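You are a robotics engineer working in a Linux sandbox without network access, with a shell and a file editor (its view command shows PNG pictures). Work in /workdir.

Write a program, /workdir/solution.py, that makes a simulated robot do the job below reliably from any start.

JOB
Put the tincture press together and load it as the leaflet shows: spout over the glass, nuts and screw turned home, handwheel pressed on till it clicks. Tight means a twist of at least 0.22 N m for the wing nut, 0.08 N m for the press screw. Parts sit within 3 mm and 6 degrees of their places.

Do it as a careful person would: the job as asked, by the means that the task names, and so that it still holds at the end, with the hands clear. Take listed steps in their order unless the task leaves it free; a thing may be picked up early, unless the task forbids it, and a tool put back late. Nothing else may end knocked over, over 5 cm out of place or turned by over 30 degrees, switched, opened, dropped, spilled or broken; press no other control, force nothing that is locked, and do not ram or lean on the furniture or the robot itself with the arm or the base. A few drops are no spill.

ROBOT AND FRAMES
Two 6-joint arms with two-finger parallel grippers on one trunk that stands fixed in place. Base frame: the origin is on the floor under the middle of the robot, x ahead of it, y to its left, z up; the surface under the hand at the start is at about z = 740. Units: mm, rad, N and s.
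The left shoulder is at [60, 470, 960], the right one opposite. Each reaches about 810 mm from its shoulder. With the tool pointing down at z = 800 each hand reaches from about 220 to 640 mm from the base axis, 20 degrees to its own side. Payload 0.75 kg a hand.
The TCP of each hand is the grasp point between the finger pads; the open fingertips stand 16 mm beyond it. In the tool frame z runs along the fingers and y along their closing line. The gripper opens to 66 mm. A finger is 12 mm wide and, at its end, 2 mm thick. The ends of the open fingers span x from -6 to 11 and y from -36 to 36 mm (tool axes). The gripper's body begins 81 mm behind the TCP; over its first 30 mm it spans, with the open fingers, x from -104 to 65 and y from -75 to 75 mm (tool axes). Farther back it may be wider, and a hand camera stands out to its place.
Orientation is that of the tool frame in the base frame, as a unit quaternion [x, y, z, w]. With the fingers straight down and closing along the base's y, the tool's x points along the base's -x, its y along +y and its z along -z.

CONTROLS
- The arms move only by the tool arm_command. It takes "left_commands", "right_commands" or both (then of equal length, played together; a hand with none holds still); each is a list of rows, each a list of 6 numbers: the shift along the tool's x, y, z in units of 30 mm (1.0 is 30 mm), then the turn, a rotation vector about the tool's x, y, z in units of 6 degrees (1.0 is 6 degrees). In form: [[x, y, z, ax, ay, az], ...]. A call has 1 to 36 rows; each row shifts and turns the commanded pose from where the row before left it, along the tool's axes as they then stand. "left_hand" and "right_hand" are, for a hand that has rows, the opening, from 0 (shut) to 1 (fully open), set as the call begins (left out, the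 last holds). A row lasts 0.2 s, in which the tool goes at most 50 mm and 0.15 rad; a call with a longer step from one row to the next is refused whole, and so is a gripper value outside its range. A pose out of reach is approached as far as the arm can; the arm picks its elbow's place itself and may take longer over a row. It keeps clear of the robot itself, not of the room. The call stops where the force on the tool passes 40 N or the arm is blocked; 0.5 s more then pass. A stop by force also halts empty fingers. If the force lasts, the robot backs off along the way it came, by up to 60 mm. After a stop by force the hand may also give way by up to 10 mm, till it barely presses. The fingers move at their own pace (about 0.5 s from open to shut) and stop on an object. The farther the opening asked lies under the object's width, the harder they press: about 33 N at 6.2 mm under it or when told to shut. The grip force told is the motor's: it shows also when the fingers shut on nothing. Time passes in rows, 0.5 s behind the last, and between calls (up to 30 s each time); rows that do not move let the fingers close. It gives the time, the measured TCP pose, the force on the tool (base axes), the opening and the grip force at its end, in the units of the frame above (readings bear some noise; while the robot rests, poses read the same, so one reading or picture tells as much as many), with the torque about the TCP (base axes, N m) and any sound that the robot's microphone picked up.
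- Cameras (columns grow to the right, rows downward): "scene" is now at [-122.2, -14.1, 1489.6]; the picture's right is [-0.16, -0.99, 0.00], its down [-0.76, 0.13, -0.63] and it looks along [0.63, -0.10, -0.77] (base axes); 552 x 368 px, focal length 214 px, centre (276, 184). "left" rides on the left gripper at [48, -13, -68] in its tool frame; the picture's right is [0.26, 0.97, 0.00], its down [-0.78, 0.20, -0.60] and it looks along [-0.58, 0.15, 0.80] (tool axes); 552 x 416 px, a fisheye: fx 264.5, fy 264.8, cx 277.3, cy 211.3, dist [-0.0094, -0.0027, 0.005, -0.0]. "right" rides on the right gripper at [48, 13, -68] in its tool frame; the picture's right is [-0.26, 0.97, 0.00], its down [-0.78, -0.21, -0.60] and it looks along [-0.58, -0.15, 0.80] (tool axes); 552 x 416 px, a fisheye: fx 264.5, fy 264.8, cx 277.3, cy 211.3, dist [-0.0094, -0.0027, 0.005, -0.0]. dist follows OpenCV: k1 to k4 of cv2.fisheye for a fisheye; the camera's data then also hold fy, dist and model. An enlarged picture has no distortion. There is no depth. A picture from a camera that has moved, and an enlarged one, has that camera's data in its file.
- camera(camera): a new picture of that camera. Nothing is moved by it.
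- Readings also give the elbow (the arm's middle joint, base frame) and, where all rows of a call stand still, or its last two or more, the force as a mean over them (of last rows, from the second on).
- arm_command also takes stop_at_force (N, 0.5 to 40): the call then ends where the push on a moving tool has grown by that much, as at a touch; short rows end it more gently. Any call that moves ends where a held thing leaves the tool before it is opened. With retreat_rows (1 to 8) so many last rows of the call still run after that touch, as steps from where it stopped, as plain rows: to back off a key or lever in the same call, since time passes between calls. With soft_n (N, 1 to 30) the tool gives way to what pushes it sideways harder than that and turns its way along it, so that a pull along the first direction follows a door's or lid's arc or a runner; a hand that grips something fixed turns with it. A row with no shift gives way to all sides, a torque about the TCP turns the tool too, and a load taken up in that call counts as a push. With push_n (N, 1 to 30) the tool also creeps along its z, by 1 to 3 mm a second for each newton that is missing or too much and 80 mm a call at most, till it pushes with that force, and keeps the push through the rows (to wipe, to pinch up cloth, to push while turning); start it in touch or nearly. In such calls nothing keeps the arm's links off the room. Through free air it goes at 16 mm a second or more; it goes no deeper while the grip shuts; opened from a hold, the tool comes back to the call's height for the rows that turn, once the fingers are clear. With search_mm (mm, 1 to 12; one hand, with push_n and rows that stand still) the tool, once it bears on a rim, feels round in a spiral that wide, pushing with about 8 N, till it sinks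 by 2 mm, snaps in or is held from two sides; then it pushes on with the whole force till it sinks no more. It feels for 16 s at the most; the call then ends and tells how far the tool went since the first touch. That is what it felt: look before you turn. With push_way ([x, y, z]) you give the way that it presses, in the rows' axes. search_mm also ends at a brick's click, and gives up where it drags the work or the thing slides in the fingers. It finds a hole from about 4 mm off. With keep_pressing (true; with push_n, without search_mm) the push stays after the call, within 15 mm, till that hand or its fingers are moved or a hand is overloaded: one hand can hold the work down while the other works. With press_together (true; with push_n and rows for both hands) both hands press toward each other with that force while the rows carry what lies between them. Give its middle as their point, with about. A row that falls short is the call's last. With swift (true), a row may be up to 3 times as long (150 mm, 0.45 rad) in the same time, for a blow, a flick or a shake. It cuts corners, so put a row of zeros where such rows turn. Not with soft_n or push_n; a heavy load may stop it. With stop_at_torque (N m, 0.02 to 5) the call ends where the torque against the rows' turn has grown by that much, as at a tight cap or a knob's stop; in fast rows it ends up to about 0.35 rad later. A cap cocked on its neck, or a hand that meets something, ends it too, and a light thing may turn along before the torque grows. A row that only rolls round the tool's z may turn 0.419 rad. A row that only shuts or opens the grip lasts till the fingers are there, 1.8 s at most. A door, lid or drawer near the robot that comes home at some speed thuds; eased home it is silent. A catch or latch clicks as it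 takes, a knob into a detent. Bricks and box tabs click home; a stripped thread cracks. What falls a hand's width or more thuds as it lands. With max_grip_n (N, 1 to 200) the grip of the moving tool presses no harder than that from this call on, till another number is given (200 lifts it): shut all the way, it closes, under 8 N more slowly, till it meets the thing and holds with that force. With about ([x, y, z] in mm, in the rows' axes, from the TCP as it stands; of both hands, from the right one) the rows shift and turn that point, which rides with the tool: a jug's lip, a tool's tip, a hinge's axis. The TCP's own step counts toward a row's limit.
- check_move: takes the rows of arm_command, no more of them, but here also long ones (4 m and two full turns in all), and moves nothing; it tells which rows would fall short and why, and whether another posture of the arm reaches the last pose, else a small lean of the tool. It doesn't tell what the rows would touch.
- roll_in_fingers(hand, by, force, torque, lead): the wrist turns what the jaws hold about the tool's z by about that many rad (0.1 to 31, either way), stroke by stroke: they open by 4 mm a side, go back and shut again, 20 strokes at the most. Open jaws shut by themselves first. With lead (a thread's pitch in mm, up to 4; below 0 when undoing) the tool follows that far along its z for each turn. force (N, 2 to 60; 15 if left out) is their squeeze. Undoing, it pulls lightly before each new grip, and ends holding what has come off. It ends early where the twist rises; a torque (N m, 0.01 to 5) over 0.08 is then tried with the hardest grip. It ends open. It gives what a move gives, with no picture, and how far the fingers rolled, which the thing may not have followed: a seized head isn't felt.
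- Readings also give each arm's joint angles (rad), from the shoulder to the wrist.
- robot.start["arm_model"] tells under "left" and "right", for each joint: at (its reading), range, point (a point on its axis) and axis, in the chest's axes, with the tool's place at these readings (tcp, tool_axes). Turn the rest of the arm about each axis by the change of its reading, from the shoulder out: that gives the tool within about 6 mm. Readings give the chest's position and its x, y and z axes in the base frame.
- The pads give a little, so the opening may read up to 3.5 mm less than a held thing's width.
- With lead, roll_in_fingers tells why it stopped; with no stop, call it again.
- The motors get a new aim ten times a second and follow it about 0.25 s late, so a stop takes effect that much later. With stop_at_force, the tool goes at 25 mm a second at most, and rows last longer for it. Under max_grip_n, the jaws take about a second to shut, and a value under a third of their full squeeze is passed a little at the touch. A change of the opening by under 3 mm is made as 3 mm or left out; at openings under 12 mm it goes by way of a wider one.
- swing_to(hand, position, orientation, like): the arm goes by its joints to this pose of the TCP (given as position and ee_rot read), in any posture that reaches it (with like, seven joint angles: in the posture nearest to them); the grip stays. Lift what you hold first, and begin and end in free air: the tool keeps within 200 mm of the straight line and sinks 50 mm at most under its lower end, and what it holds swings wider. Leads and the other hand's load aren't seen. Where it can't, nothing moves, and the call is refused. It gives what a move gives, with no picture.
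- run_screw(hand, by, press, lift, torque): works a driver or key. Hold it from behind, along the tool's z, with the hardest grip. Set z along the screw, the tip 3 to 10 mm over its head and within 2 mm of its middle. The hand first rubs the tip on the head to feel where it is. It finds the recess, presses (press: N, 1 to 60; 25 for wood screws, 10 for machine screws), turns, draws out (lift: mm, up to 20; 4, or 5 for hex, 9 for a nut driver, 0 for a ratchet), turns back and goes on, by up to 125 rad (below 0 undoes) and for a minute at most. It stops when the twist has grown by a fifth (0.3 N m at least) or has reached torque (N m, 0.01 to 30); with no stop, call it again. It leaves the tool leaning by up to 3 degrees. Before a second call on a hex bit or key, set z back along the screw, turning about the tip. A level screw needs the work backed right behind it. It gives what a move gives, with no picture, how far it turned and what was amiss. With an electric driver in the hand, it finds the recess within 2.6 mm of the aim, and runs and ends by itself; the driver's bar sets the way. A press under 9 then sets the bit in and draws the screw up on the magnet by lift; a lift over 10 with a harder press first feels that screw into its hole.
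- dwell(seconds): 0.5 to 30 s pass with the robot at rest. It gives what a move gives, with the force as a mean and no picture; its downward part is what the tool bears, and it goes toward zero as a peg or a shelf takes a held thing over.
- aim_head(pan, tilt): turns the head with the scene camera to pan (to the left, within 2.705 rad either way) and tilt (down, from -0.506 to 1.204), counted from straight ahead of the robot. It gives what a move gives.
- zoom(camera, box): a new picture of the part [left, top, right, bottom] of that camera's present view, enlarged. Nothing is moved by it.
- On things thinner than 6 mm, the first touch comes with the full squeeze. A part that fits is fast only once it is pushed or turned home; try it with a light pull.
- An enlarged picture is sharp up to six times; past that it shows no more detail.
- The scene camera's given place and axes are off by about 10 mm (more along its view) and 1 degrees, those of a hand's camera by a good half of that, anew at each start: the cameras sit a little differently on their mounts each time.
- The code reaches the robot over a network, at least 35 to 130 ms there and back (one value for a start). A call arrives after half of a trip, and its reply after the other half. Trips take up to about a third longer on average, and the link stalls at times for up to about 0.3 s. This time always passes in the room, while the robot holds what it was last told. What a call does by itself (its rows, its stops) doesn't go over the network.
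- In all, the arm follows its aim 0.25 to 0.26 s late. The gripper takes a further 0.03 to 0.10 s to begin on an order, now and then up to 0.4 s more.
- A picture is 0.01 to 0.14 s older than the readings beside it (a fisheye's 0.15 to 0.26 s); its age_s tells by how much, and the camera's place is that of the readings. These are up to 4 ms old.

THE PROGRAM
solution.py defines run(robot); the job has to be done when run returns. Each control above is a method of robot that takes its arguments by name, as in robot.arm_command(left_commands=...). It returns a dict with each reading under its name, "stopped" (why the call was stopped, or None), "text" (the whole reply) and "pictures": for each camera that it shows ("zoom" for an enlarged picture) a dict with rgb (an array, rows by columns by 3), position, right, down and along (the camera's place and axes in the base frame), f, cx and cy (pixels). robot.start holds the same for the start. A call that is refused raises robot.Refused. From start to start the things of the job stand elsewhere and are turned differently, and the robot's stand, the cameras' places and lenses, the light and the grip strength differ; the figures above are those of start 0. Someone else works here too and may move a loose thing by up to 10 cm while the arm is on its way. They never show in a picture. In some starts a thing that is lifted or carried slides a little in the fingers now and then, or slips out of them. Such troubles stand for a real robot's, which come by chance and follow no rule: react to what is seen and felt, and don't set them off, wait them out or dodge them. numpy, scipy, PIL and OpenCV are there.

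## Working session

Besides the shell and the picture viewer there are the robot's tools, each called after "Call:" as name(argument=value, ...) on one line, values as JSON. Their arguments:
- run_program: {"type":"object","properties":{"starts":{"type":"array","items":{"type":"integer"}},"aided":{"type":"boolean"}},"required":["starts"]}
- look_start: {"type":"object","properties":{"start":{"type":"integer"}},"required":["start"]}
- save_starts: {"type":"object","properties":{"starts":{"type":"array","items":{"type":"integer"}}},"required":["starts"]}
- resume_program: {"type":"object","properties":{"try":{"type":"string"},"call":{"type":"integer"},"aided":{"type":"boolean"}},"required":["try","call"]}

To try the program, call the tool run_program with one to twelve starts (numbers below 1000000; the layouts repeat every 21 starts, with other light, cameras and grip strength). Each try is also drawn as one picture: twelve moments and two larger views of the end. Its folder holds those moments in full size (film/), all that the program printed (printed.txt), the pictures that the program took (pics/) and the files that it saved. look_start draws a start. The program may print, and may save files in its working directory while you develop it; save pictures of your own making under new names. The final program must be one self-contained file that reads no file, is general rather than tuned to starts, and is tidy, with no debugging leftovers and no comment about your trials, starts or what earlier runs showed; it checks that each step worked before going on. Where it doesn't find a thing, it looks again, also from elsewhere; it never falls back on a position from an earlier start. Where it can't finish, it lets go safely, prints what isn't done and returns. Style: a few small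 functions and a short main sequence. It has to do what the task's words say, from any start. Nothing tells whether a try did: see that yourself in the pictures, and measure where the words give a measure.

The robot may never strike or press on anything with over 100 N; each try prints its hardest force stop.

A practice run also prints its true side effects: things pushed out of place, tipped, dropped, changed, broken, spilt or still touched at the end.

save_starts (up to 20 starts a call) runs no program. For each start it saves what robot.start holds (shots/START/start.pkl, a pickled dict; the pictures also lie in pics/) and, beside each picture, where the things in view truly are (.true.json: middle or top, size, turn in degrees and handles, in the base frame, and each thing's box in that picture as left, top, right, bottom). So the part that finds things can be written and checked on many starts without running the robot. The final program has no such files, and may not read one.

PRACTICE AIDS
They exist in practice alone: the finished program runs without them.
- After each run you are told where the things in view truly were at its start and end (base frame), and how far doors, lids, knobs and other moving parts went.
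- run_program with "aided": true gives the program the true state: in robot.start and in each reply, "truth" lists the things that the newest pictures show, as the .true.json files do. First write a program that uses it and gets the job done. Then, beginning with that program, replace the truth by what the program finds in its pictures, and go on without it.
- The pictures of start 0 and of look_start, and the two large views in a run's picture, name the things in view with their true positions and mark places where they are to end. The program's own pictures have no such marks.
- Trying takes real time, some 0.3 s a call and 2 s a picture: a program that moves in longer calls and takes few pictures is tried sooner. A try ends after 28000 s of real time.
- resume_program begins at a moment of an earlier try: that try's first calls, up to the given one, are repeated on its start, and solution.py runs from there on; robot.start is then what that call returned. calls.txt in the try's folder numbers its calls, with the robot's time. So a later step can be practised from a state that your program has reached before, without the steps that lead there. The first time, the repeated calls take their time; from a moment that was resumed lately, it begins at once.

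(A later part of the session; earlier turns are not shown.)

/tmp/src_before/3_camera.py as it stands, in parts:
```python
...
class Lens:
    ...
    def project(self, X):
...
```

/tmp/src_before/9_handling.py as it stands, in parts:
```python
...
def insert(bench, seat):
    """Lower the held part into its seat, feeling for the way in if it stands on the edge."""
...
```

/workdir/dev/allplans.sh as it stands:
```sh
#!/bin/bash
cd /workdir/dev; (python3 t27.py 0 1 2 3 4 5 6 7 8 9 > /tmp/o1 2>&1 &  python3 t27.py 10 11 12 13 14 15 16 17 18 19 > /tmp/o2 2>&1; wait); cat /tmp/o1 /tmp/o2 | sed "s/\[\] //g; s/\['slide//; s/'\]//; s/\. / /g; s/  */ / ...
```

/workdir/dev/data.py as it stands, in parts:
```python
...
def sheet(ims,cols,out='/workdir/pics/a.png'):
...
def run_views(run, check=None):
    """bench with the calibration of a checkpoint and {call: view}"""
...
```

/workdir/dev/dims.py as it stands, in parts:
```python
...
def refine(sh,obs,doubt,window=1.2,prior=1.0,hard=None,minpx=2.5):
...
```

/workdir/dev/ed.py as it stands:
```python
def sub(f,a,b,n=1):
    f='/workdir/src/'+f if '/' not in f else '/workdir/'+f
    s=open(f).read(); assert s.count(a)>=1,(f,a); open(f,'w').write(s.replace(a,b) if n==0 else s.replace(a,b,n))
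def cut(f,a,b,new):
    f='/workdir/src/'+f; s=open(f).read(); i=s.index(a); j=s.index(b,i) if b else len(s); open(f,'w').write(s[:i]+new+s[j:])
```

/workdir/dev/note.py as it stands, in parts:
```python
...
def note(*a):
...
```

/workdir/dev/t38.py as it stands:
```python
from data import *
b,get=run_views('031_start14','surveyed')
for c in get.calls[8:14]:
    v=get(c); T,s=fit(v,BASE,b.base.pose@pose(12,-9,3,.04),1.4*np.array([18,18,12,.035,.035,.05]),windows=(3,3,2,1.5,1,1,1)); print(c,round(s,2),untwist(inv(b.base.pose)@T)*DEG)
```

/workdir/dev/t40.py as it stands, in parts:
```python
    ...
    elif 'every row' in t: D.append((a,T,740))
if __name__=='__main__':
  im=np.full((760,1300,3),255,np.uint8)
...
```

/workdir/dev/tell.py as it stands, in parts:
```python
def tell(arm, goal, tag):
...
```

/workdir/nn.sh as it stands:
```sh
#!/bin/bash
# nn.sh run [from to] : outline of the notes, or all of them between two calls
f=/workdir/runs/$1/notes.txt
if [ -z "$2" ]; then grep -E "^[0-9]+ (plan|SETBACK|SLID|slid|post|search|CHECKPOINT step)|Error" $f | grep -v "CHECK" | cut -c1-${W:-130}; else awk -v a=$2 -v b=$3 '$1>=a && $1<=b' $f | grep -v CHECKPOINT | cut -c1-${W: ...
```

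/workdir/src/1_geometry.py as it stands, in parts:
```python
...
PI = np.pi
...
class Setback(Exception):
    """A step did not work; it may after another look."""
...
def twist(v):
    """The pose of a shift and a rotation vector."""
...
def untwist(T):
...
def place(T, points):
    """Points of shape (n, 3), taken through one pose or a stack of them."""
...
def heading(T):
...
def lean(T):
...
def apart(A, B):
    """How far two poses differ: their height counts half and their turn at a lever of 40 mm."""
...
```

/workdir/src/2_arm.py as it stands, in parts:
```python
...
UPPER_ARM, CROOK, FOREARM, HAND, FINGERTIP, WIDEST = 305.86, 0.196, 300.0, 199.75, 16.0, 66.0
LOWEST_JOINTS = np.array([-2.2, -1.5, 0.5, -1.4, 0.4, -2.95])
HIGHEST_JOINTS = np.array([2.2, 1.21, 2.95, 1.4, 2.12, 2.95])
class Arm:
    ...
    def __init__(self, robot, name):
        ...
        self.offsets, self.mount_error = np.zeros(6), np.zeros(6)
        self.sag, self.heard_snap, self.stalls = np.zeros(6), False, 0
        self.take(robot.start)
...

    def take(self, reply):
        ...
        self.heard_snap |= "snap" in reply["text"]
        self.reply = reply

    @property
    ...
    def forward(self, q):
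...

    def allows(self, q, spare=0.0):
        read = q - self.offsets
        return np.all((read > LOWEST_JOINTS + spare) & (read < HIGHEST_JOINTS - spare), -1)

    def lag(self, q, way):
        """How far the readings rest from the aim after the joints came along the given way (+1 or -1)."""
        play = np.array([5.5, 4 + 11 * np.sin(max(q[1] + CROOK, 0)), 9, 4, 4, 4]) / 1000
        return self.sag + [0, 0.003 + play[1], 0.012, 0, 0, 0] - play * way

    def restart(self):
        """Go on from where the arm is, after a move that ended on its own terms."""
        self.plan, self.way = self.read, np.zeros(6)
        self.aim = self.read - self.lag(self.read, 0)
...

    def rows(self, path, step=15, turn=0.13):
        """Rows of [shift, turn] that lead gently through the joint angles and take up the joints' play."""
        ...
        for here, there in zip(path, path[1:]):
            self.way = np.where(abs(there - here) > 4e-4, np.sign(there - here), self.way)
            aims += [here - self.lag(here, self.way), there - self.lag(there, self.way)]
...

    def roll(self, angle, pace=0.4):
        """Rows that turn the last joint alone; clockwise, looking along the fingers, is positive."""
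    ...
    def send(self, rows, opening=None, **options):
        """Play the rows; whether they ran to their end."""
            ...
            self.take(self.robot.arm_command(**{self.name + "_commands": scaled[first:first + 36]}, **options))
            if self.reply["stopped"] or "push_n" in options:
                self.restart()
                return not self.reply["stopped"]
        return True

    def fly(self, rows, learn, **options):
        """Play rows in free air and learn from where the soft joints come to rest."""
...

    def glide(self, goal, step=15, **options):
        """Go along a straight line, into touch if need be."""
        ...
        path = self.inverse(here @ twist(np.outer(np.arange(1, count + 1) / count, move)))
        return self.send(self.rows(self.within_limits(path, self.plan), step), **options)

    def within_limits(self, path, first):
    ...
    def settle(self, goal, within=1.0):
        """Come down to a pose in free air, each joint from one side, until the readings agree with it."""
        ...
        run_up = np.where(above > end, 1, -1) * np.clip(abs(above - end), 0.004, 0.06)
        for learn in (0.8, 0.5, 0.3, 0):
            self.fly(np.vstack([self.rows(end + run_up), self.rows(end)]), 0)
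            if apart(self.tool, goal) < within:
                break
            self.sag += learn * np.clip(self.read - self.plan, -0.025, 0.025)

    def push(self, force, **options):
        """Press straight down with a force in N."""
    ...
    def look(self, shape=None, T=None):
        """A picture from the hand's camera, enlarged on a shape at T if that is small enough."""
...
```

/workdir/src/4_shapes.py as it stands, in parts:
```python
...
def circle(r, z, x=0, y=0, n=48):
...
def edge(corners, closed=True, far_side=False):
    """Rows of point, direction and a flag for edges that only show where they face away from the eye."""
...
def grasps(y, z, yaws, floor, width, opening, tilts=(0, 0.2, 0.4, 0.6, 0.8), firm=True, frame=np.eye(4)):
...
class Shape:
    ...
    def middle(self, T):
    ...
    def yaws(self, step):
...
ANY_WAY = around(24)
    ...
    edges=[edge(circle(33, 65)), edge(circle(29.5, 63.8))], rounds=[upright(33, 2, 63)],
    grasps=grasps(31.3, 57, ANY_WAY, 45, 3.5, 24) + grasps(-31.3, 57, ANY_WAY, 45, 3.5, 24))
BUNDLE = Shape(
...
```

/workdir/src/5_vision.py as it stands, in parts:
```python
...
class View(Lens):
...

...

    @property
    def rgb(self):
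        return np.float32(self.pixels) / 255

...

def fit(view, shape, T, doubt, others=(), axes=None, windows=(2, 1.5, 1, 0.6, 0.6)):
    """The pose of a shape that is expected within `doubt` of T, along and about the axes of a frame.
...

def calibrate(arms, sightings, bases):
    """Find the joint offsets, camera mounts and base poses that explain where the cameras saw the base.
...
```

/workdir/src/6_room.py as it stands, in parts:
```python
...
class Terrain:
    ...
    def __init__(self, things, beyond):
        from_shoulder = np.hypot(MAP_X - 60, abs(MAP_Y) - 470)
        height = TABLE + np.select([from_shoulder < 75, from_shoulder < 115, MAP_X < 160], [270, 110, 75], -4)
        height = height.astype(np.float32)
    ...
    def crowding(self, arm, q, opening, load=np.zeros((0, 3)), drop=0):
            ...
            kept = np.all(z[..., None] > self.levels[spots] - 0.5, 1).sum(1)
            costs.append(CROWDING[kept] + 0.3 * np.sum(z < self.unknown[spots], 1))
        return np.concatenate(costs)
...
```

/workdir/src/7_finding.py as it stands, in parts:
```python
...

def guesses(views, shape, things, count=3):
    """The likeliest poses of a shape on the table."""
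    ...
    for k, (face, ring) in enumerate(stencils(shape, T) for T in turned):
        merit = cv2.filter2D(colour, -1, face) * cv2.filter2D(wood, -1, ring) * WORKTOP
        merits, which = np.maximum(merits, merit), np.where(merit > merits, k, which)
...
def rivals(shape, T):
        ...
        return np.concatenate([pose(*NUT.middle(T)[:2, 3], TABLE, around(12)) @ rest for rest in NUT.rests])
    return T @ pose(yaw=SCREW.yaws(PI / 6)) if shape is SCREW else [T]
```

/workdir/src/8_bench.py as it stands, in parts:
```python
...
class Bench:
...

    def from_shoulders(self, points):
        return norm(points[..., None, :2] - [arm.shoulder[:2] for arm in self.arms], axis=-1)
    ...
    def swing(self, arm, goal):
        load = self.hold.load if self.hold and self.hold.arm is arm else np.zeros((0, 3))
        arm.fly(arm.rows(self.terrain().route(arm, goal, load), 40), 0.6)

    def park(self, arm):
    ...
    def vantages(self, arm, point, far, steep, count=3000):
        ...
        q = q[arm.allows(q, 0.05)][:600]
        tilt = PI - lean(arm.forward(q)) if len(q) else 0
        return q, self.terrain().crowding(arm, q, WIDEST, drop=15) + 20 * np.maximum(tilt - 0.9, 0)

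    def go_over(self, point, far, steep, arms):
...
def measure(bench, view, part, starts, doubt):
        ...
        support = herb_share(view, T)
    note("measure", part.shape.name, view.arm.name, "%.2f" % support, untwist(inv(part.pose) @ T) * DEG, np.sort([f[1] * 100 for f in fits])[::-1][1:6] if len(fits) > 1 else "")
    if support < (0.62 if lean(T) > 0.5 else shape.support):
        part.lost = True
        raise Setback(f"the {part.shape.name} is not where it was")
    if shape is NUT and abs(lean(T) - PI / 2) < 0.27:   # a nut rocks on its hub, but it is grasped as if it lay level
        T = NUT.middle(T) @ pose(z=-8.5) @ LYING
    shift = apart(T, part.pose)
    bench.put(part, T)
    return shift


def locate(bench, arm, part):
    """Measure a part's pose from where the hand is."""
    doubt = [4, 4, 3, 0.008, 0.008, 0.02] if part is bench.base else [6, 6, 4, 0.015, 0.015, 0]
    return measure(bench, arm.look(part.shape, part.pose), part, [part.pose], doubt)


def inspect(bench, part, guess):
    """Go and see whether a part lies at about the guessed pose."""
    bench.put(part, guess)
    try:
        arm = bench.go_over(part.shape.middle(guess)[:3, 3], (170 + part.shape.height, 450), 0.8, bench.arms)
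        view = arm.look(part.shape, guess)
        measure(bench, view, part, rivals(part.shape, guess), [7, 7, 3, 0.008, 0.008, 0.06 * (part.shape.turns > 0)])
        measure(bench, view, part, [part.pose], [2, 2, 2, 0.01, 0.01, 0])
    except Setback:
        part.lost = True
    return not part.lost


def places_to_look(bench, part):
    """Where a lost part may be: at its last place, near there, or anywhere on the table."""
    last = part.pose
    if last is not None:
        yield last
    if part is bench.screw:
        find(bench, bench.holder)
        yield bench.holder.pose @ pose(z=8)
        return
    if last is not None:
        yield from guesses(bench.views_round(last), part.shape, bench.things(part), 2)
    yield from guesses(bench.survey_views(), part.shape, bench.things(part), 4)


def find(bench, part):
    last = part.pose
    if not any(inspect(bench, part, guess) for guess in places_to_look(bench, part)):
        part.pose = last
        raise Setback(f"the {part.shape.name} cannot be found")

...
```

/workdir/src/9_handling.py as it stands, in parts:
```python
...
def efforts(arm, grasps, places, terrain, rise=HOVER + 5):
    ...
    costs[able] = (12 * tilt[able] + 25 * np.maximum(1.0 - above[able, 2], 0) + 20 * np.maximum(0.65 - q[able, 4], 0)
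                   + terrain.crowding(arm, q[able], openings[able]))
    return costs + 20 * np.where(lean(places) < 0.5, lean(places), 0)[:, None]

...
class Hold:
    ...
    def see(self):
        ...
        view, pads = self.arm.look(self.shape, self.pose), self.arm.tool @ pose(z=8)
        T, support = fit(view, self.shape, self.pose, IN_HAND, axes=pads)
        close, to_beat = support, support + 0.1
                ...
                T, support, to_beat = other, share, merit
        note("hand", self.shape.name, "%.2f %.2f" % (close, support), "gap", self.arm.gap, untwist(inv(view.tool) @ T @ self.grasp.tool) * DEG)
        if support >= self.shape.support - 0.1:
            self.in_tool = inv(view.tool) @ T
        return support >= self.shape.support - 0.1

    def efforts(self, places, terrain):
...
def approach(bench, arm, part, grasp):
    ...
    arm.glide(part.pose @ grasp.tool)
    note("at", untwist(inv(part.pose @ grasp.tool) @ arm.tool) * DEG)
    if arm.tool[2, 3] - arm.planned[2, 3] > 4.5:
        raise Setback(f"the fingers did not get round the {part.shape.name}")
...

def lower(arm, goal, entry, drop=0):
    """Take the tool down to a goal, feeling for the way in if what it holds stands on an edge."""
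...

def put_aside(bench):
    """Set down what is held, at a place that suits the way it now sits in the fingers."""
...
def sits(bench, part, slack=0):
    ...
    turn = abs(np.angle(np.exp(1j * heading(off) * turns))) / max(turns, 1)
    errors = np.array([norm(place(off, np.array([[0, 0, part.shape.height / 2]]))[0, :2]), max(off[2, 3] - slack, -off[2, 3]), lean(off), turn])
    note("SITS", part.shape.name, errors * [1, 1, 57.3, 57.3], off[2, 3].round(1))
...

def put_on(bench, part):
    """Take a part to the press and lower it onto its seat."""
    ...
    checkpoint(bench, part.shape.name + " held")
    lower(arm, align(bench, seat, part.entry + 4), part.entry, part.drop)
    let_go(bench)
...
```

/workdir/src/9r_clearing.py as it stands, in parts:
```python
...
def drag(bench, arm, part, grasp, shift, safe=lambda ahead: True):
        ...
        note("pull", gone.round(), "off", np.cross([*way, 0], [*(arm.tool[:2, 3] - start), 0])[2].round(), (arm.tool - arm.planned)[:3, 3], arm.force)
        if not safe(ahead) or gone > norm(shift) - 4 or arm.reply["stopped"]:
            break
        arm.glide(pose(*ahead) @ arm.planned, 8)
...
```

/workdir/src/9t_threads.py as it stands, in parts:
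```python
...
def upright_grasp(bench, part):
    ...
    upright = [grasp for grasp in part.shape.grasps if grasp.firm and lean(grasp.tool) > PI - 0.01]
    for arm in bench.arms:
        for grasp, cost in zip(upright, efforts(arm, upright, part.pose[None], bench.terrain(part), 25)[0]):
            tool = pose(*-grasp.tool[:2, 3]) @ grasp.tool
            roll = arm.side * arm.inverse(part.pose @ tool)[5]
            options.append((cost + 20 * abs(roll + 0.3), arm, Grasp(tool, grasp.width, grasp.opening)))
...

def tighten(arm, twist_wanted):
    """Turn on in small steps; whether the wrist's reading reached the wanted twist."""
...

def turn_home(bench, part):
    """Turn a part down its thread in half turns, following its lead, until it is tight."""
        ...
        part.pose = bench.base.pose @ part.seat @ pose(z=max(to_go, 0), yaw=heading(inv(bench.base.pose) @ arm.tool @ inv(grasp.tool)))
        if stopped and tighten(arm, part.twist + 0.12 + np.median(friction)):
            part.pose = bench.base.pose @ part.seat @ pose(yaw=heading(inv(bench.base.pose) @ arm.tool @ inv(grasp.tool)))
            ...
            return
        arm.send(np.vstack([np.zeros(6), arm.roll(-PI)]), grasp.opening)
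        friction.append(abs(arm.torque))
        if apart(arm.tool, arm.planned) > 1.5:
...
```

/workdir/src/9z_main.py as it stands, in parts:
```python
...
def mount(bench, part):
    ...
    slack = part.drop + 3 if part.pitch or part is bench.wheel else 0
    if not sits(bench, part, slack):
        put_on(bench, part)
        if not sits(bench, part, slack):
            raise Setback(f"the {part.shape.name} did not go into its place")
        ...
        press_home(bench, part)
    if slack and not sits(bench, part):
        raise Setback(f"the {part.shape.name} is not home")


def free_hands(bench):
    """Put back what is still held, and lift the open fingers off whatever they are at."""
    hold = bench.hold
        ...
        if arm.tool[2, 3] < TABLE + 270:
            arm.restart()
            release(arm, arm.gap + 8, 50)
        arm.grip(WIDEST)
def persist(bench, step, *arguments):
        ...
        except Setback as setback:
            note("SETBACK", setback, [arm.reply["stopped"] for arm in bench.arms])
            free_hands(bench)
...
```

View /workdir/pics/a.png

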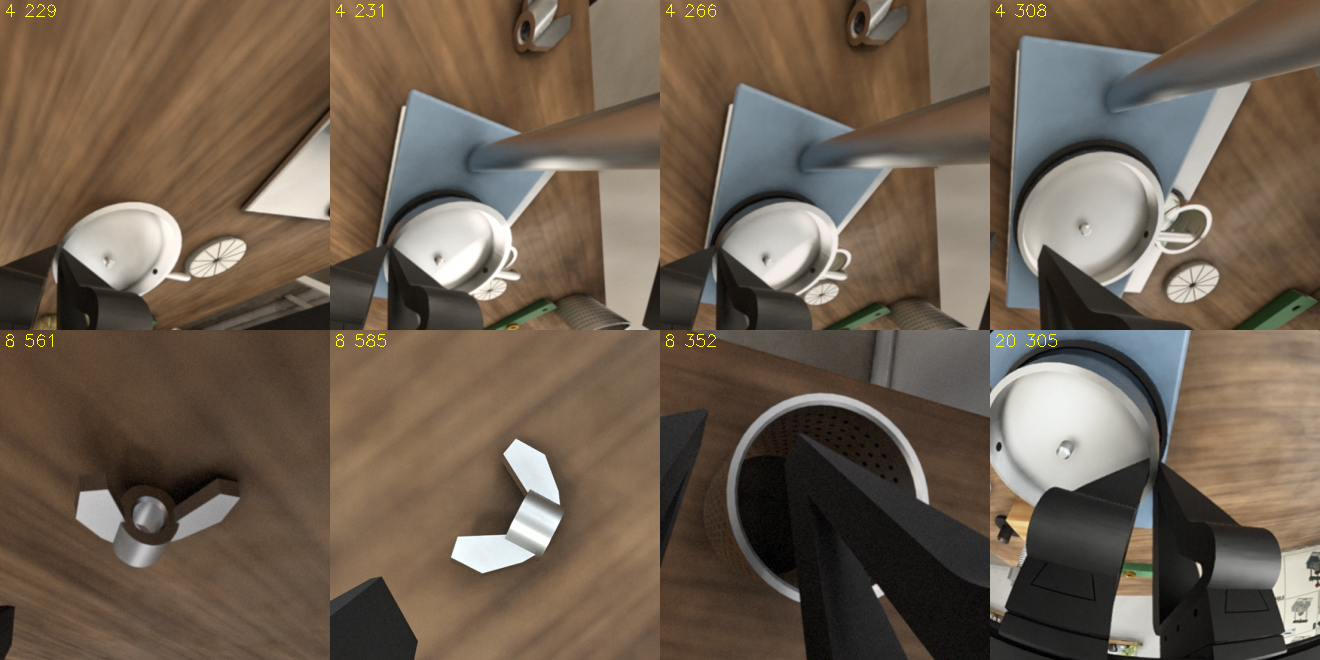

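```bash
cd /workdir && W=130 ./nn.sh 033_start4 484 536 | grep -v "^.* hand"; cat > dev/t48.py <<'E'
from data import *
def marked(v,shape,T,others,H=430,window=0.6):
    pts,px,n=v.outline(shape,T,others); reach=max(window*v.scale(T),2); offs,found=v.nearest_edges(px,n,reach); ok=found&(abs(offs)<.5*reach)
    lo=np.clip(px.min(0)-25,0,None).astype(int); hi=(px.max(0)+25).astype(int); im=(255*v.rgb**.8).astype(np.uint8)[lo[1]:hi[1],lo[0]:hi[0]]; k=H/max(im.shape[:2])
    im=cv2.resize(im,None,fx=k,fy=k,interpolation=cv2.INTER_CUBIC)
    for u,o in zip(px,ok): cv2.circle(im,tuple(np.round(((u-lo+.5)*k-.5)*16).astype(int).tolist()),22,(0,255,255) if o else (255,0,255),-1,cv2.LINE_AA,4)
    cv2.putText(im,'%.2f'%ok.mean(),(4,16),0,.55,(255,255,0),1); return im
if __name__=='__main__':
    b,get=run_views('033_start4'); ims=[]
    for c in map(int,sys.argv[1:]):
        v=get(c); T,s=fit(v,BAR,b.base.pose@b.bar.seat,[6,6,4,.015,.015,0],b.things(b.bar)); print(c,s,untwist(inv(b.base.pose@b.bar.seat)@T)*DEG); ims.append(marked(v,BAR,T,b.things(b.bar),600))
    sheet(ims,2)
E
cd dev; rm -f ../pics/a.png; python3 t48.py 500 506
```

```text
486 measure base left 0.86 [ 0.2 -0.2 -0.2 -0.1  0.2 -0.3] 
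486 off [-1.1  1.1 -1.  -0.6 -1.1  0.2]
491 measure base left 0.88 [ 0.1 -0.  -0.1 -0.1  0.2 -0.1] 
491 off [-0.8 -0.5 -0.  -0.2 -0.3  0.3]
492 depth 27 [ 0.7  0.4 33.2] [ 5.3 -6.9  4.2]
493 search [ 1.9  6.9 25.3] [ 0.7 -2.1  3.4] , tilt: [0.3, 0.791]
494 depth -2.5 [ 1.1 -0.  24.7] [-3.7  3.8 30.6]
495 search [ 0.2 -2.  -0.8] [ 0.5 -0.1  1.8] , tilt: [0.3, 0.791]
499 measure base left 0.72 [-1.  -0.8 -1.2  0.3 -0.7  0.9] 
500 measure crossbar left 0.44 [ 3.7  2.9  2.6 -0.2 -0.4 -1.2] 
500 SETBACK the crossbar is not where it was [None, None]
507 measure crossbar left 0.45 [ 4.1  3.3  0.   0.  -0.2 -1. ] 
514 measure crossbar right 0.50 [ 0.6 24.3  0.9 -0.   0.  -1.4] 
517 measure crossbar left 0.07 [  2.2  15.8   0.5   0.    0.  -13.2] 
536 measure crossbar right 0.02 [-23.1  -6.7   1.    0.    0.    4.8] 
536 SETBACK the crossbar cannot be found [None, None]
500 0.6934306569343066 [-0.67  0.03  0.78 -0.3   0.06 -0.23]Traceback (most recent call last):
  File "/workdir/dev/t48.py", line 11, in <module>
    v=get(c); T,s=fit(v,BAR,b.base.pose@b.bar.seat,[6,6,4,.015,.015,0],b.things(b.bar)); print(c,s,untwist(inv(b.base.pose@b.bar.seat)@T)*DEG); ims.append(marked(v,BAR,T,b.things(b.bar),600))
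  File "/workdir/dev/data.py", line 82, in get
    cam,f,state=todo[c]; a=b.arms[cam=='right']; a.take(state); return View(a,picture(f))
                ~~~~^^^
KeyError: 506
```

```bash
cd /workdir && grep -n "plan bundle" runs/033_start5/notes.txt | head; for s in 0 2 3 4 5 8 20; do echo == $s; awk '/plan bundle/{p=1} /plan plate/{p=0} p' runs/033_start$s/notes.txt | grep -E "hand|depth|search|SITS b|plan" | cut -c1-100 | tail -7; done
```

```text
173:292 plan bundle left [358.5 247.9] goal [341.  -65.5 851.2] cost 5+9+0 tilt 0.39
== 0
364 hand bundle 0.69 0.69 gap 53.2 [ 1.  -1.   1.2 -4.8  7.5 -2.6]
370 hand bundle 0.31 0.61 gap 53.2 [ 1.1 -1.4  1.3 -3.3 11.6 -1.8]
375 hand bundle 0.24 0.73 gap 53.2 [ 1.9 -0.8  1.4 -3.5 -3.1 -1.5]
381 hand bundle 0.58 0.58 gap 53.2 [ 1.9 -0.9  1.4 -3.7 -2.8 -1.4]
384 depth 48 [-0.2  0.2 48.3] [ 1.1 -1.   0.7]
385 depth 39.5 [-0.5  0.5 38.8] [ 0.5 -2.   0.9]
390 SITS bundle [1.2 3.2 0.  0. ] 3.2
== 2
628 plan bundle right [307.8  20.1] goal [ 371.  -128.2  852.5] cost 1+0+0 tilt 0.00
642 hand bundle 0.63 0.63 gap 53.0 [ 2.2  0.7 -1.3 -0.2 -1.4 -0.1]
644 hand bundle 0.64 0.64 gap 53.0 [ 3.5  0.4 -1.8 -0.5 -3.6 -0.3]
647 hand bundle 0.63 0.63 gap 53.0 [ 3.8  0.5 -2.  -0.3 -3.9 -0.5]
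649 depth 48 [ 0.3  0.2 47.8] [ 0.2 -1.1  1.2]
650 depth 39.5 [ 0.2  0.2 40.1] [0.8 0.4 1.3]
655 SITS bundle [2.2 2.7 0.1 0. ] 2.7
== 3
320 plan bundle left [250.1 204.2] goal [309.7  63.5 852.1] cost 1+0+0 tilt 0.00
330 hand bundle 0.51 0.51 gap 53.3 [-1.6  0.1 -2.4  0.4 -1.  -0.1]
332 hand bundle 0.53 0.53 gap 53.3 [-1.5 -0.3 -2.4 -0.1 -1.2 -0. ]
336 hand bundle 0.53 0.53 gap 53.3 [-1.3 -0.3 -2.5 -0.1 -1.4 -0.1]
338 depth 48 [ 0.3 -0.6 47.7] [-0.1 -0.6  2.2]
339 depth 39.5 [ 0.  -0.2 39.4] [ 1.1 -0.8  1.3]
344 SITS bundle [1.8 2.1 0.6 0. ] 2.1
== 4
371 plan bundle left [455.  523.1] goal [377.4  77.9 852.2] cost 0+0+0 tilt 0.00
381 hand bundle 0.61 0.61 gap 53.0 [ 2.6 -0.1 -0.9 -0.2  0.2  0.2]
383 hand bundle 0.61 0.61 gap 52.8 [ 3.3 -0.2  5.7 -0.7 -0.5  0.3]
388 hand bundle 0.64 0.64 gap 52.8 [ 3.1 -0.4  6.2 -1.1 -0.   0.5]
390 depth 48 [ 1.6  0.4 48.8] [1.5 0.2 1.5]
391 depth 39.5 [ 0.2  0.3 40.2] [ 1.4 -1.1  2.5]
396 SITS bundle [1.9 2.5 0.3 0. ] 2.5
== 5
304 hand bundle 0.51 0.51 gap 53.5 [-2.6 -0.9 -0.2 -0.  -0.3  0.3]
308 hand bundle 0.57 0.76 gap 53.5 [-3.2 -1.1 -1.1  0.2  7.  -0.2]
311 hand bundle 0.56 0.56 gap 53.5 [-3.3 -1.1 -1.2 -0.3  8.6 -0.5]
313 depth 48 [ 2.9 -1.7 54.1] [0.9 0.1 0.9]
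314 search [ 3.2 -4.9 27.7] [ 3.1 -6.2  8.5] , tilt: [-0.052, 0.756]
315 depth 39.5 [-1.8  3.2 28.8] [-6.   9.8 -0.4]
320 SITS bundle [2.7 5.4 0.5 0. ] 5.4
== 8
435 plan bundle right [329.8 -38.1] goal [ 392.1 -180.   852.8] cost 0+0+0 tilt 0.00
445 hand bundle 0.64 0.64 gap 52.9 [-2.1 -0.3  0.7 -0.4 -0.3  0.1]
447 hand bundle 0.59 0.59 gap 52.9 [-2.4 -0.6  1.3 -0.1 -0.7  0.2]
453 hand bundle 0.59 0.59 gap 52.9 [-2.3 -0.9  1.5 -0.6 -0.8  0.2]
455 depth 48 [-0.1 -0.  47.8] [-0.3  0.8  1.7]
456 depth 39.5 [-0.2  0.3 40.1] [-0.2  0.7  1.8]
461 SITS bundle [1.7 0.4 0.2 0. ] 0.4
== 20
438 hand bundle 0.52 0.52 gap 52.9 [-1.  -0.2  0.1 -0.2 -0.1 -0.1]
440 hand bundle 0.39 0.39 gap 52.9 [-1.2 -0.4  0.4 -0.1  0.4 -0. ]
446 hand bundle 0.51 0.51 gap 52.9 [-1.3 -0.3  0.3 -0.2  1.3  0.1]
449 hand bundle 0.46 0.46 gap 52.9 [-0.9 -0.4  0.3 -0.   1.4 -0.1]
451 depth 48 [ 2.3  1.4 46.1] [ 1.7 -2.1  2.5]
452 depth 39.5 [ 3.3  0.6 40. ] [ 1.  -1.3  1.8]
457 SITS bundle [4.1 2.9 0.1 0. ] 2.9
```

```bash
cd /workdir/dev && cat > t49.py <<'E'
from data import *
rows=[]
for run in ('033_start3','033_start8','033_start13'):
    R=pickle.load(open('/tmp/rec_%s.pkl'%run,'rb'))
    for hand in('left','right'):
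        Q=[r for r in R if r[1]==hand]
        for a,b in zip(Q,Q[1:]):
            if b[2][:2]==['glide','approach'] and a[2][1]=='settle' and b[9]:
                for j in range(5):
                    rows.append((j,a[5][j]!=b[5][j],1000*abs(b[3]-a[3])[j],1000*b[5][j]*(b[8]-b[3])[j],1000*b[5][j]*(a[8]-a[3])[j]))
rows=np.array(rows)
for j in range(5):
    for flip in (0,1):
        for lo,hi in((0,6),(6,15),(15,500)):
            m=(rows[:,0]==j)&(rows[:,1]==flip)&(rows[:,2]>=lo)&(rows[:,2]<hi)&(abs(rows[:,3])<25)
            if m.sum(): print('joint',j,'flip',flip,'travel',lo,hi,'n',m.sum(),'over %.1f sd %.1f before %.1f sd %.1f'%(rows[m,3].mean(),rows[m,3].std(),rows[m,4].mean(),rows[m,4].std()))
E
python3 t49.py
```

```text
joint 0 flip 0 travel 0 6 n 48 over 0.5 sd 2.1 before 0.1 sd 1.8
joint 0 flip 1 travel 0 6 n 14 over 0.6 sd 1.2 before -0.2 sd 1.8
joint 1 flip 0 travel 6 15 n 1 over -1.6 sd 0.0 before -2.2 sd 0.0
joint 1 flip 0 travel 15 500 n 59 over -0.8 sd 3.3 before -0.6 sd 2.7
joint 1 flip 1 travel 0 6 n 2 over -0.1 sd 0.1 before 0.5 sd 1.1
joint 2 flip 0 travel 0 6 n 26 over 2.3 sd 5.6 before 2.0 sd 4.1
joint 2 flip 0 travel 6 15 n 11 over -2.5 sd 5.5 before -1.9 sd 4.2
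joint 2 flip 0 travel 15 500 n 15 over 0.1 sd 4.7 before 2.8 sd 3.7
joint 2 flip 1 travel 0 6 n 10 over 6.4 sd 4.8 before -0.7 sd 4.2
joint 3 flip 0 travel 0 6 n 27 over -0.6 sd 4.8 before -2.1 sd 4.1
joint 3 flip 0 travel 6 15 n 13 over -0.3 sd 4.2 before -0.7 sd 3.6
joint 3 flip 0 travel 15 500 n 9 over -1.9 sd 5.4 before 1.0 sd 3.4
joint 3 flip 1 travel 0 6 n 11 over 2.8 sd 3.1 before 0.4 sd 3.3
joint 3 flip 1 travel 6 15 n 1 over 1.7 sd 0.0 before 2.0 sd 0.0
joint 4 flip 0 travel 15 500 n 62 over 0.1 sd 5.4 before 1.3 sd 4.4
```

```bash
cd /workdir && cp -r src /tmp/src_033 && cat > /tmp/e.py <<'E'
import sys; sys.path.insert(0,'/workdir/dev')
from ed import *
# ---- arm
sub('2_arm.py','self.sag, self.heard_snap, self.stalls = np.zeros(6), False, 0','self.sag, self.heard_snap, self.stalls, self.misses = np.zeros(6), False, 0, []')
sub('2_arm.py','''        self.reply = reply
''','''        self.stopped = reply.get("stopped") or ("out of reach" if "out of reach" in reply["text"] else None)
        self.reply = reply
''')
cut('2_arm.py','    def allows(','    def lag(','''    def allows(self, q, spare=0.0):
        """Whether the joints are in their ranges and the elbow does not stick out at the robot's side."""
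        read = q - self.offsets
        reach = UPPER_ARM * np.sin(q[..., 1] + CROOK) + FOREARM * np.sin(q[..., 1] + q[..., 2])
        return np.all((read > LOWEST_JOINTS + spare) & (read < HIGHEST_JOINTS - spare), -1) & (reach > 240 * np.sin(q[..., 0]))

    def misgivings(self, tools):
        """A cost for poses like those in which something went wrong before."""
        return sum((20 * np.exp(-(norm((tools - T)[..., :3, 3], axis=-1) / 120) ** 2
                                - (norm((tools - T)[..., :3, :3], axis=(-1, -2)) / 0.6) ** 2) for T in self.misses), 0)

''')
sub('2_arm.py','''    @property
    def planned(self):''','''    def learn(self, share):
        """Take in where the soft joints came to rest. What sag cannot explain is an error in the aim as reckoned."""
        sag = self.sag + share * np.clip(self.read - self.plan, -0.03, 0.03)
        self.sag = np.clip(sag, -0.008, 0.008)
        self.aim = self.aim + sag - self.sag

    @property
    def planned(self):''')
sub('2_arm.py','def rows(self, path, step=15, turn=0.13):','def rows(self, path, step=15, turn=0.13, reversal=0.002):')
sub('2_arm.py','self.way = np.where(abs(there - here) > 4e-4, np.sign(there - here), self.way)','self.way = np.clip(self.way + (there - here) / reversal, -1, 1)')
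sub('2_arm.py','''            if self.reply["stopped"] or "push_n" in options:
                self.restart()
                return not self.reply["stopped"]''','''            if self.stopped or "push_n" in options:
                self.restart()
                return not self.stopped''')
cut('2_arm.py','    def fly(','    def glide(','''    def fly(self, rows):
        """Play rows that are meant to meet nothing."""
        if not self.send(rows):
            raise Setback(f"the {self.name} arm was stopped: {self.stopped}")

''')
sub('2_arm.py','self.send(self.rows(self.within_limits(path, self.plan), step), **options)','self.send(self.rows(self.within_limits(path, self.plan), step, reversal=0.005))')
sub('2_arm.py','def glide(self, goal, step=15, **options):','def glide(self, goal, step=15):')
sub('2_arm.py','''        for learn in (0.8, 0.5, 0.3, 0):
            self.fly(np.vstack([self.rows(end + run_up), self.rows(end)]), 0)
            if apart(self.tool, goal) < within:
                break
            self.sag += learn * np.clip(self.read - self.plan, -0.025, 0.025)
''','''        for share in (0.8, 0.5, 0.3, 0):
            self.fly(np.vstack([self.rows(end + run_up), self.rows(end)]))
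            if apart(self.tool, goal) < within:
                break
            self.learn(share)
''')
# ---- shapes
sub('4_shapes.py','grasps=grasps(31.3, 57, ANY_WAY, 45, 3.5, 24) + grasps(-31.3, 57, ANY_WAY, 45, 3.5, 24))','grasps=[grasp for y in (-31.3, 31.3) for grasp in grasps(y, 57, ANY_WAY, 45, 3.5, 22, (0, 0.25, 0.5))])')
# ---- vision
cut('5_vision.py','def fit(','def calibrate(','''def refine(view, shape, T, modes, mix, others, windows):
    """Draw the outline onto the nearest edges, within ever smaller windows."""
    for window in windows:
        points, pixels, normals = view.outline(shape, T @ twist(mix @ modes), others)
        if len(points) < 8:
            return T, 0.0
        reach = max(window * view.scale(T), 2)
        offs, found = view.nearest_edges(pixels, normals, reach)
        moved = view.project(place(inv(view.pose) @ T @ twist((mix + 1e-3 * np.eye(len(mix))) @ modes), points))
        rates = np.sum((moved - pixels) * normals, -1) / 1e-3
        weights = found / (1 + (offs / (0.4 * reach)) ** 2) ** 2 / (0.7 * reach) ** 2
        mix = mix + np.linalg.solve(np.eye(len(mix)) + rates * weights @ rates.T, rates @ (weights * offs) - mix)
    return T @ twist(mix @ modes), np.sum(found & (abs(offs) < 0.5 * reach)) / max(len(points), 25)


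def fit(view, shape, T, doubt, others=(), axes=None, windows=(2, 1.5, 1, 0.6, 0.6)):
    """The pose of a shape that is expected within `doubt` of T, along and about the axes of a frame.

    Gives the pose and the share of the visible edges that were found there.
    """
    axes = inv(T) @ (shape.middle(T) if axes is None else axes)
    modes = np.vstack([untwist(axes @ twist(1e-3 * np.diag(doubt)) @ inv(axes)) / 1e-3, [0, 0, 0, 0, 0, shape.spin]])
    mixes = np.zeros(len(modes)), search(view, shape, T, modes, others)
    return max((refine(view, shape, T, modes, mix, others, windows) for mix in mixes), key=lambda found: found[1])


''')
# ---- room
sub('6_room.py','MAP_X < 160], [270, 110, 75], -4)','MAP_X < 180], [270, 110, 95], -4)')
sub('6_room.py','''            costs.append(CROWDING[kept] + 0.3 * np.sum(z < self.unknown[spots], 1))''','''            costs.append(CROWDING[kept] + 0.3 * np.sum(z < self.unknown[spots], 1))''')
# ---- finding
cut('7_finding.py','    return T @ pose(yaw=SCREW','\n\n\n' if 0 else None,'''    return T @ pose(yaw=shape.yaws(PI / 8)) if shape in (NUT, SCREW) else [T]


''')
sub('7_finding.py','def guesses(views, shape, things, count=3):','def guesses(views, shape, things, zone=WORKTOP, count=1):')
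sub('7_finding.py','-1, ring) * WORKTOP','-1, ring) * zone')
# ---- bench
sub('8_bench.py','''        arm.fly(arm.rows(self.terrain().route(arm, goal, load), 40), 0.6)
''','''        arm.fly(arm.rows(self.terrain().route(arm, goal, load), 40))
        arm.learn(0.6)
''')
sub('8_bench.py','''        tilt = PI - lean(arm.forward(q)) if len(q) else 0
        return q, self.terrain().crowding(arm, q, WIDEST, drop=15) + 20 * np.maximum(tilt - 0.9, 0)
''','''        tools = arm.forward(q) if len(q) else np.zeros((0, 4, 4))
        return q, (self.terrain().crowding(arm, q, WIDEST, drop=15) + 20 * np.maximum(PI - lean(tools) - 0.9, 0)
                   + arm.misgivings(tools))
''')
cut('8_bench.py','    if support < (0.62','def locate(','''    if shape is NUT and abs(lean(T) - PI / 2) < 0.27:   # a nut rocks on its hub, but it is grasped as if it lay level
        T = NUT.middle(T) @ pose(z=-8.5) @ LYING
    shift = apart(T, part.pose)
    expected = shift < 4 and len(starts) == 1
    if support < (shape.support - 0.1 if expected else 0.62 if lean(T) > 0.5 else shape.support):
        part.lost = True
        raise Setback(f"the {part.shape.name} is not where it was")
    bench.put(part, T)
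    return shift


''')
cut('8_bench.py','def inspect(','def find(','''def inspect(bench, part, guess):
    """Go and see whether a part lies at about the guessed pose."""
    bench.put(part, guess)
    arm = bench.go_over(part.shape.middle(guess)[:3, 3], (170 + part.shape.height, 450), 0.8, bench.arms)
    try:
        if part.mounted:
            locate(bench, arm, bench.base)
        view = arm.look(part.shape, part.pose)
        measure(bench, view, part, rivals(part.shape, part.pose), [7, 7, 3, 0.008, 0.008, 0.06 * (part.shape.turns > 0)])
        measure(bench, view, part, [part.pose], [2, 2, 2, 0.01, 0.01, 0])
    except Setback:
        part.lost = True
        arm.misses.append(arm.planned)
    return not part.lost


def places_to_look(bench, part):
    """Where a lost part may be: at its last place, near there, or anywhere on the table."""
    last, zone = part.pose, WORKTOP & (bench.beyond < 120)
    if last is not None:
        yield from [last] * (3 if part.mounted else 1)
    part.mounted = False
    if part is bench.screw:
        find(bench, bench.holder)
        yield bench.holder.pose @ pose(z=8)
        return
    if last is not None:
        yield from guesses(bench.views_round(last), part.shape, bench.things(part), zone, 2)
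    yield from guesses(bench.survey_views(), part.shape, bench.things(part), zone, 4)


''')
# ---- handling
sub('9_handling.py','''                   + terrain.crowding(arm, q[able], openings[able]))
    return costs + 20''','''                   + terrain.crowding(arm, q[able], openings[able]) + arm.misgivings(tools[able]))
    hidden = np.maximum(-arm.side * inv(np.array([grasp.tool for grasp in grasps]))[:, 1, 3], 0)     # behind a finger
    return costs + np.minimum(hidden / 7, 7) + 20''')
cut('9_handling.py','        T, support = fit(view, self.shape, self.pose, IN_HAND','        note("hand"','''        rigid = self.shape is not BUNDLE    # the bundle hangs upright, and its outline is too rough to tell more
        T, support = fit(view, self.shape, self.pose, IN_HAND * np.repeat([1, rigid], 3), axes=pads)
        to_beat = support + 0.1
        note("close", "%.2f" % support) if support < 0.6 else 0
        for swing in (0, -0.3, 0.3, -0.6, 0.6) if rigid and support < 0.8 else ():
            other, share = fit(view, self.shape, pads @ pose(pitch=swing) @ inv(pads) @ self.pose, 3 * IN_HAND, axes=pads)
            merit = share - norm(((inv(other) - inv(self.pose)) @ pads)[:3, 3]) / 50
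            if merit > to_beat:
                T, support, to_beat = other, share, merit
''')
sub('9_handling.py','"%.2f %.2f" % (close, support)','"%.2f" % support')
sub('9_handling.py','''        return support >= self.shape.support - 0.1
''','''        return support >= self.shape.support - 0.1 or not rigid
''')
sub('9_handling.py','if arm.tool[2, 3] - arm.planned[2, 3] > 4.5:','if arm.stopped or arm.tool[2, 3] - arm.planned[2, 3] + arm.force[2] > 11:')
sub('9_handling.py','''    note("at", untwist(inv(part.pose @ grasp.tool) @ arm.tool) * DEG)''','''    note("at", untwist(inv(part.pose @ grasp.tool) @ arm.tool) * DEG, arm.force)''')
cut('9_handling.py','def lower(','def put_aside(','''def lower(hold, goal, entry, drop=0):
    """Take the tool down to a goal in stages, feeling for the way in where the part stands on an edge."""
    def height():
        return arm.tool[2, 3] - goal[2, 3]

    arm = hold.arm
    for _ in range(int(entry - drop) // 10 + 3):
        depth = max(height() - 11, drop - 2.5)
        arm.glide(pose(z=depth) @ goal, 5)
        note("depth", depth.__round__(1), (arm.tool - goal)[:3, 3], arm.force)
        if height() > max(depth + 3.5, drop + 2.6) and hold.shape is not BUNDLE:
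            arm.push(6, search_mm=5)
            note("search", (arm.tool - goal)[:3, 3], arm.force, arm.reply["text"].split("first touch")[-1][:22])
            goal = pose(*np.clip((arm.tool - goal)[:2, 3], -3.5, 3.5)) @ goal
        if height() < drop + 4.5 and depth < drop:
            return
    raise Setback(f"the {hold.shape.name} does not go down")


def set_down(bench, spot):
    """Stand the held part on the table, or the screw in its holder."""
    hold, entry = bench.hold, 32 * (bench.hold.shape is SCREW)
    bench.travel(hold.arm, pose(z=entry + 25) @ spot @ inv(hold.in_tool))
    hold.see()
    hold.arm.settle(pose(z=entry + 10) @ spot @ inv(hold.in_tool), 1.5)
    if entry:
        lower(hold, spot @ inv(hold.in_tool), entry)
    else:
        hold.arm.glide(pose(z=-3.5) @ spot @ inv(hold.in_tool), 5)
    let_go(bench)
    hold.part.pose = pose(*(hold.part.pose - spot)[:2, 3]) @ spot
    view = hold.arm.look(hold.shape, hold.part.pose)
    measure(bench, view, hold.part, rivals(hold.shape, hold.part.pose), [6, 6, 4, 0.015, 0.015, 0])


''')
sub('9_handling.py','max(off[2, 3] - slack, -off[2, 3])','max(off[2, 3] - slack, -off[2, 3] - 4)')
sub('9_handling.py','def put_on(','''def seated(bench, part, slack=0):
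    """Like `sits`, but a part on the press that seems to be off is measured again from elsewhere."""
    if part.mounted and not sits(bench, part, slack):
        for arm in bench.arms:
            arm.misses.append(arm.planned)
        find(bench, part)
    return sits(bench, part, slack)


def put_on(''')
sub('9_handling.py','lower(arm, align(bench, seat, part.entry + 4), part.entry, part.drop)','lower(bench.hold, align(bench, seat, part.entry + 4), part.entry, part.drop)')
sub('9r_clearing.py','arm.reply["stopped"]:\n','arm.stopped:\n')
# ---- threads
cut('9t_threads.py','def tighten(','def turn_home(','''def tighten(arm, wanted):
    """Turn on in small steps; whether the wrist's reading rose well past the wanted twist or stayed past it."""
    felt = [0, 0]
    for _ in range(16):
        arm.send(np.vstack([arm.roll(0.035), np.zeros((2, 6))]))
        tell(arm, np.eye(4), "more")
        felt.append(arm.torque)
        if max(np.mean(felt[-3:]), felt[-1] - 0.06) >= wanted:
            return True
    return False


''')
sub('9t_threads.py','part.twist + 0.12 + np.median(friction)','part.twist + 0.065 + np.median(friction)')
sub('9t_threads.py','''        arm.send(np.vstack([np.zeros(6), arm.roll(-PI)]), grasp.opening)
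''','''        if abs(arm.gap - grasp.width) > 5:
            part.lost = True
            raise Setback(f"the {part.shape.name} has slipped between the fingers")
        arm.send(np.vstack([np.zeros(6), arm.roll(-PI)]), grasp.opening)
''')
# ---- main
sub('9z_main.py','''    if not sits(bench, part, slack):
        put_on(bench, part)
        if not sits(bench, part, slack):''','''    if not seated(bench, part, slack):
        put_on(bench, part)
        if not seated(bench, part, slack):''')
sub('9z_main.py','''    if slack and not sits(bench, part):
        raise Setback(f"the {part.shape.name} is not home")
''','''    if slack and not seated(bench, part):
        raise Setback(f"the {part.shape.name} is not home")
    part.pose = bench.base.pose @ pose(*part.seat[:3, 3], heading(inv(bench.base.pose) @ part.pose))
''')
sub('9z_main.py','''            arm.restart()
''','')
sub('9z_main.py','''            free_hands(bench)
''','''            for arm in bench.arms:
                arm.misses.append(arm.planned)
            free_hands(bench)
''')
sub('9z_main.py','[arm.reply["stopped"] for arm in bench.arms]','')
E
python3 /tmp/e.py && tail -8 src/7_finding.py && ./build.sh note.py tell.py all.py && cat dev/t27.py && cd dev && python3 t38.py
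```

```text
def rivals(shape, T):
    """The poses that a rough look cannot tell from T."""
    if shape is NUT and T[2, 3] < TABLE + 20:
        return np.concatenate([pose(*NUT.middle(T)[:2, 3], TABLE, around(12)) @ rest for rest in NUT.rests])
    return T @ pose(yaw=shape.yaws(PI / 8)) if shape in (NUT, SCREW) else [T]


1780 solution.py
from data import *
LINES=[]
S.note=lambda *a: LINES.append(' '.join(str(np.round(x) if isinstance(x,np.ndarray) else x) for x in a))
def pick(b,arm,part,grasp): b.held=part; b.hold=types.SimpleNamespace(part=part,check=lambda *a:0)
def set_down(b,spot): b.put(b.held,pose(*spot[:2,3],TABLE,heading(spot)) if lean(spot)<.5 else spot); b.hold=None
def slide(b,arm,grasp,shift,path): b.put(b.base,path[-1]); PATHS.append(path)
S.pick,S.set_down,S.slide=pick,set_down,slide; S.drag=lambda *a:0; S.locate=lambda *a:0; S.Bench.sight_base=lambda *a:0
for s in map(int,sys.argv[1:]):
    b=true_bench(s); LINES.clear(); PATHS=[]; t0=time.time()
    missing=[p.shape.name for p in b.everything if p.lost]; b.parts=[p for p in b.parts if not p.lost]; before=b.things(); msg='ok'
    try:
        S.bring_base_near(b); after=b.things(); n0=len(LINES); t1=time.time()
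        for part in b.parts:
            seats=part.seat@pose(yaw=around(24 if part.pitch else part.shape.turns or 24))
            S.make_room(b,part); goal=S.fetch(b,part,b.base.pose@pose(z=part.drop)@seats,True); b.put(part,pose(z=-part.drop*(not part.pitch))@goal); part.mounted=True; b.hold=None
            if part.pitch: S.upright_grasp(b,part); part.pose=pose(z=-part.drop)@goal
    except Setback as e: msg=str(e); after=b.things(); n0=len(LINES); t1=time.time()
    print(s,msg,missing,'%.0f+%.0fs'%(t1-t0,time.time()-t1),'aside',sum(l.startswith('plan') for l in LINES[:n0]),'carries',len(LINES)-n0,'slides',len(PATHS),[l for l in LINES if l.startswith('plan holder')],[l for l in LINES if l.startswith('slide')][-1:],flush=True)
    pickle.dump(([(k.name,T) for k,T in before],[(k.name,T) for k,T in after],PATHS,list(LINES)),open('/tmp/plan%d.pkl'%s,'wb'))
22 0.9 [ 0.07 -0.49 -0.56  0.05 -0.08 -0.03]
25 0.87 [ 0.38 -0.47  0.93  0.03 -0.22 -0.02]
27 0.9 [-0.14  0.21 -0.01  0.07  0.06  0.04]
29 0.88 [ 1.13 -0.66  0.31 -0.28 -0.15  0.22]
32 0.9 [-0.83  0.55  0.99 -0.19  0.14 -0.07]
35 0.85 [ 0.65 -0.14 -0.52  0.02 -0.34 -0.08]
```

```bash
cd /workdir && cat > /tmp/e.py <<'E'
import sys; sys.path.insert(0,'/workdir/dev')
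from ed import *
sub('9_handling.py','''        note("close", "%.2f" % support) if support < 0.6 else 0
''','')
sub('8_bench.py','''    arm = bench.go_over(part.shape.middle(guess)[:3, 3], (170 + part.shape.height, 450), 0.8, bench.arms)
    try:
''','''    try:
        arm = bench.go_over(part.shape.middle(guess)[:3, 3], (170 + part.shape.height, 450), 0.8, bench.arms)
''')
sub('8_bench.py','''        arm.misses.append(arm.planned)
''','''        bench.shun()
''')
sub('8_bench.py','''    def from_shoulders(''','''    def shun(self):
        """Remember that something went wrong in the arms' present postures."""
        for arm in self.arms:
            arm.misses.append(arm.planned)

    def from_shoulders(''')
sub('9_handling.py','''        for arm in bench.arms:
            arm.misses.append(arm.planned)
''','''        bench.shun()
''')
sub('9z_main.py','''            for arm in bench.arms:
                arm.misses.append(arm.planned)
''','''            bench.shun()
''')
E
python3 /tmp/e.py && ./build.sh note.py tell.py all.py && time dev/allplans.sh
```

```text
1782 solution.py
0 ok 9+4s as 4 car 11 sl 1 161+14 right [-317 -54.] [339 -52.] turn 73 short [-24.] holder [45 53 51 49 65.]
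1 ok 8+7s as 2 car 16 sl 1 106+7 left [-75 -15.] [340 35.] turn 2 short [-21.] holder [140 141 143 145 147.]
2 ok 10+6s as 3 car 16 sl 2 249+7 left [-71 68.] [387 81.] turn 32 short [-9.] holder [122 144 162 176 177.]
3 ok 7+4s as 4 car 11 sl 1 96+14 left [-267 37.] [308 42.] turn -82 short [-26.] holder [ 62 62 102 70 100.]
4 ok 7+7s as 4 car 13 sl 1 151+15 left [-259 88.] [345 106.] turn -83 short [-21.] holder [ 39 66 54 120 147.]
5 ok 6+7s as 2 car 13 sl 1 146+9 right [-241 -57.] [331 -96.] turn 70 short [-16.] holder [ 96 110 129 134 148.]
6 ok 7+7s as 3 car 14 sl 1 129+16 left [-299 116.] [316 102.] turn -90 short [-23.] holder [ 59 64 75 132 123.]
7 ok 24+24s as 8 car 20 sl 2 317+17 right [ 40 -320.] [ 406 -202.] turn 45 short [-28.] holder [165 133 108 92 83.]
8 ok 14+24s as 4 car 19 sl 1 ['plan holder [-31 18.] 6.892230848242448 inf 202+12 right [-272 -143.] [ 391 -183.] turn -54 short [-29.] holder [138 100 28 68 86.]']
9 ok 10+9s as 4 car 13 sl 1 201+12 right [-225 -148.] [ 357 -139.] turn 81 short [-21.] holder [67 35 22 29 52.]
10 ok 8+5s as 3 car 12 sl 1 157+14 right [-281 -125.] [298 -78.] turn 86 short [-12.] holder [ 89 101 103 115 141.]
11 ok 4+9s as 1 car 16 sl 1 113+10 right [-216 -63.] [378 -97.] turn 68 short [-28.] holder [ 48 48 60 82 113.]
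12 ok 5+5s as 1 car 13 sl 1 434+9 right [-239 -137.] [ 350 -138.] turn -42 short [-34.] holder [102 41 11 22 17.]
13 ok 20+17s as 11 car 21 sl 2 ['plan holder [-18 -31.] 29.587847784598246 inf 353+21 right [ 20 -300.] [ 407 -201.] turn 28 short [-27.] holder [103 56 28 11 6.]']
14 ok 1+11s as 0 car 15 sl 0 []
15 ok 12+6s as 4 car 11 sl 1 154+7 right [-339 61.] [314 -51.] turn -91 short [-26.] holder [119 148 91 153 159.]
16 ok 6+10s as 3 car 16 sl 1 238+8 right [-172 -182.] [ 389 -186.] turn -38 short [-27.] holder [70 9 17 20 12.]
17 ok 10+11s as 2 car 16 sl 1 288+7 left [-235 -19.] [315 52.] turn 42 short [-27.] holder [105 108 112 112 118.]
18 ok 13+8s as 4 car 12 sl 1 161+9 left [-183 29.] [356 25.] turn -54 short [-17.] holder [156 125 92 143 181.]
19 ok ['bundle 13+13s as 3 car 15 sl 1 194+19 right [-147 -209.] [ 393 -109.] turn 78 short [-9.] holder [93 62 66 53 33.]']
real	3m22.412s
user	6m20.211s
sys	0m6.674s
```

```bash
cd /workdir && (python3 -m pyflakes solution.py 2>&1 | head); cat dev/fake.py | head -40
```

```text
python3.13: No module named pyflakes
import sys, pickle, json, numpy as np
sys.path.insert(0,'/workdir')
import solution as S
class Fake:
    class Refused(Exception): pass
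    def __init__(s,n):
        s.start=pickle.load(open(f'/workdir/shots/{n}/start.pkl','rb')); s.start['truth']=json.load(open(f'/workdir/shots/{n}/pics/000_scene.true.json'))['things']
        s.state={k:v for k,v in s.start.items() if k!='pictures'}; s.A={h:S.Arm(s,h) for h in('left','right')}; s.T={h:a.tool for h,a in s.A.items()}; s.rows=0
    def arm_command(s,**kw):
        for h,a in s.A.items():
            for r in kw.get(h+'_commands',[]):
                v=np.array(r)*np.repeat([30,np.radians(6)],3); assert np.linalg.norm(v[:3])<=50 and np.linalg.norm(v[3:])<=0.15,v
                s.T[h]=s.T[h]@S.twist(v); s.rows+=1
            q=a.inverse(s.T[h]); s.state[h+'_joint angles']=list(np.insert(q,2,0))
        return dict(s.state,stopped=None)
    def camera(s,**k): return {}
    zoom=camera
if __name__=='__main__':
    import os; os.chdir('/tmp')
    for n in map(int,sys.argv[1:]):
        f=Fake(n); S.run(f); print(f.rows)
```

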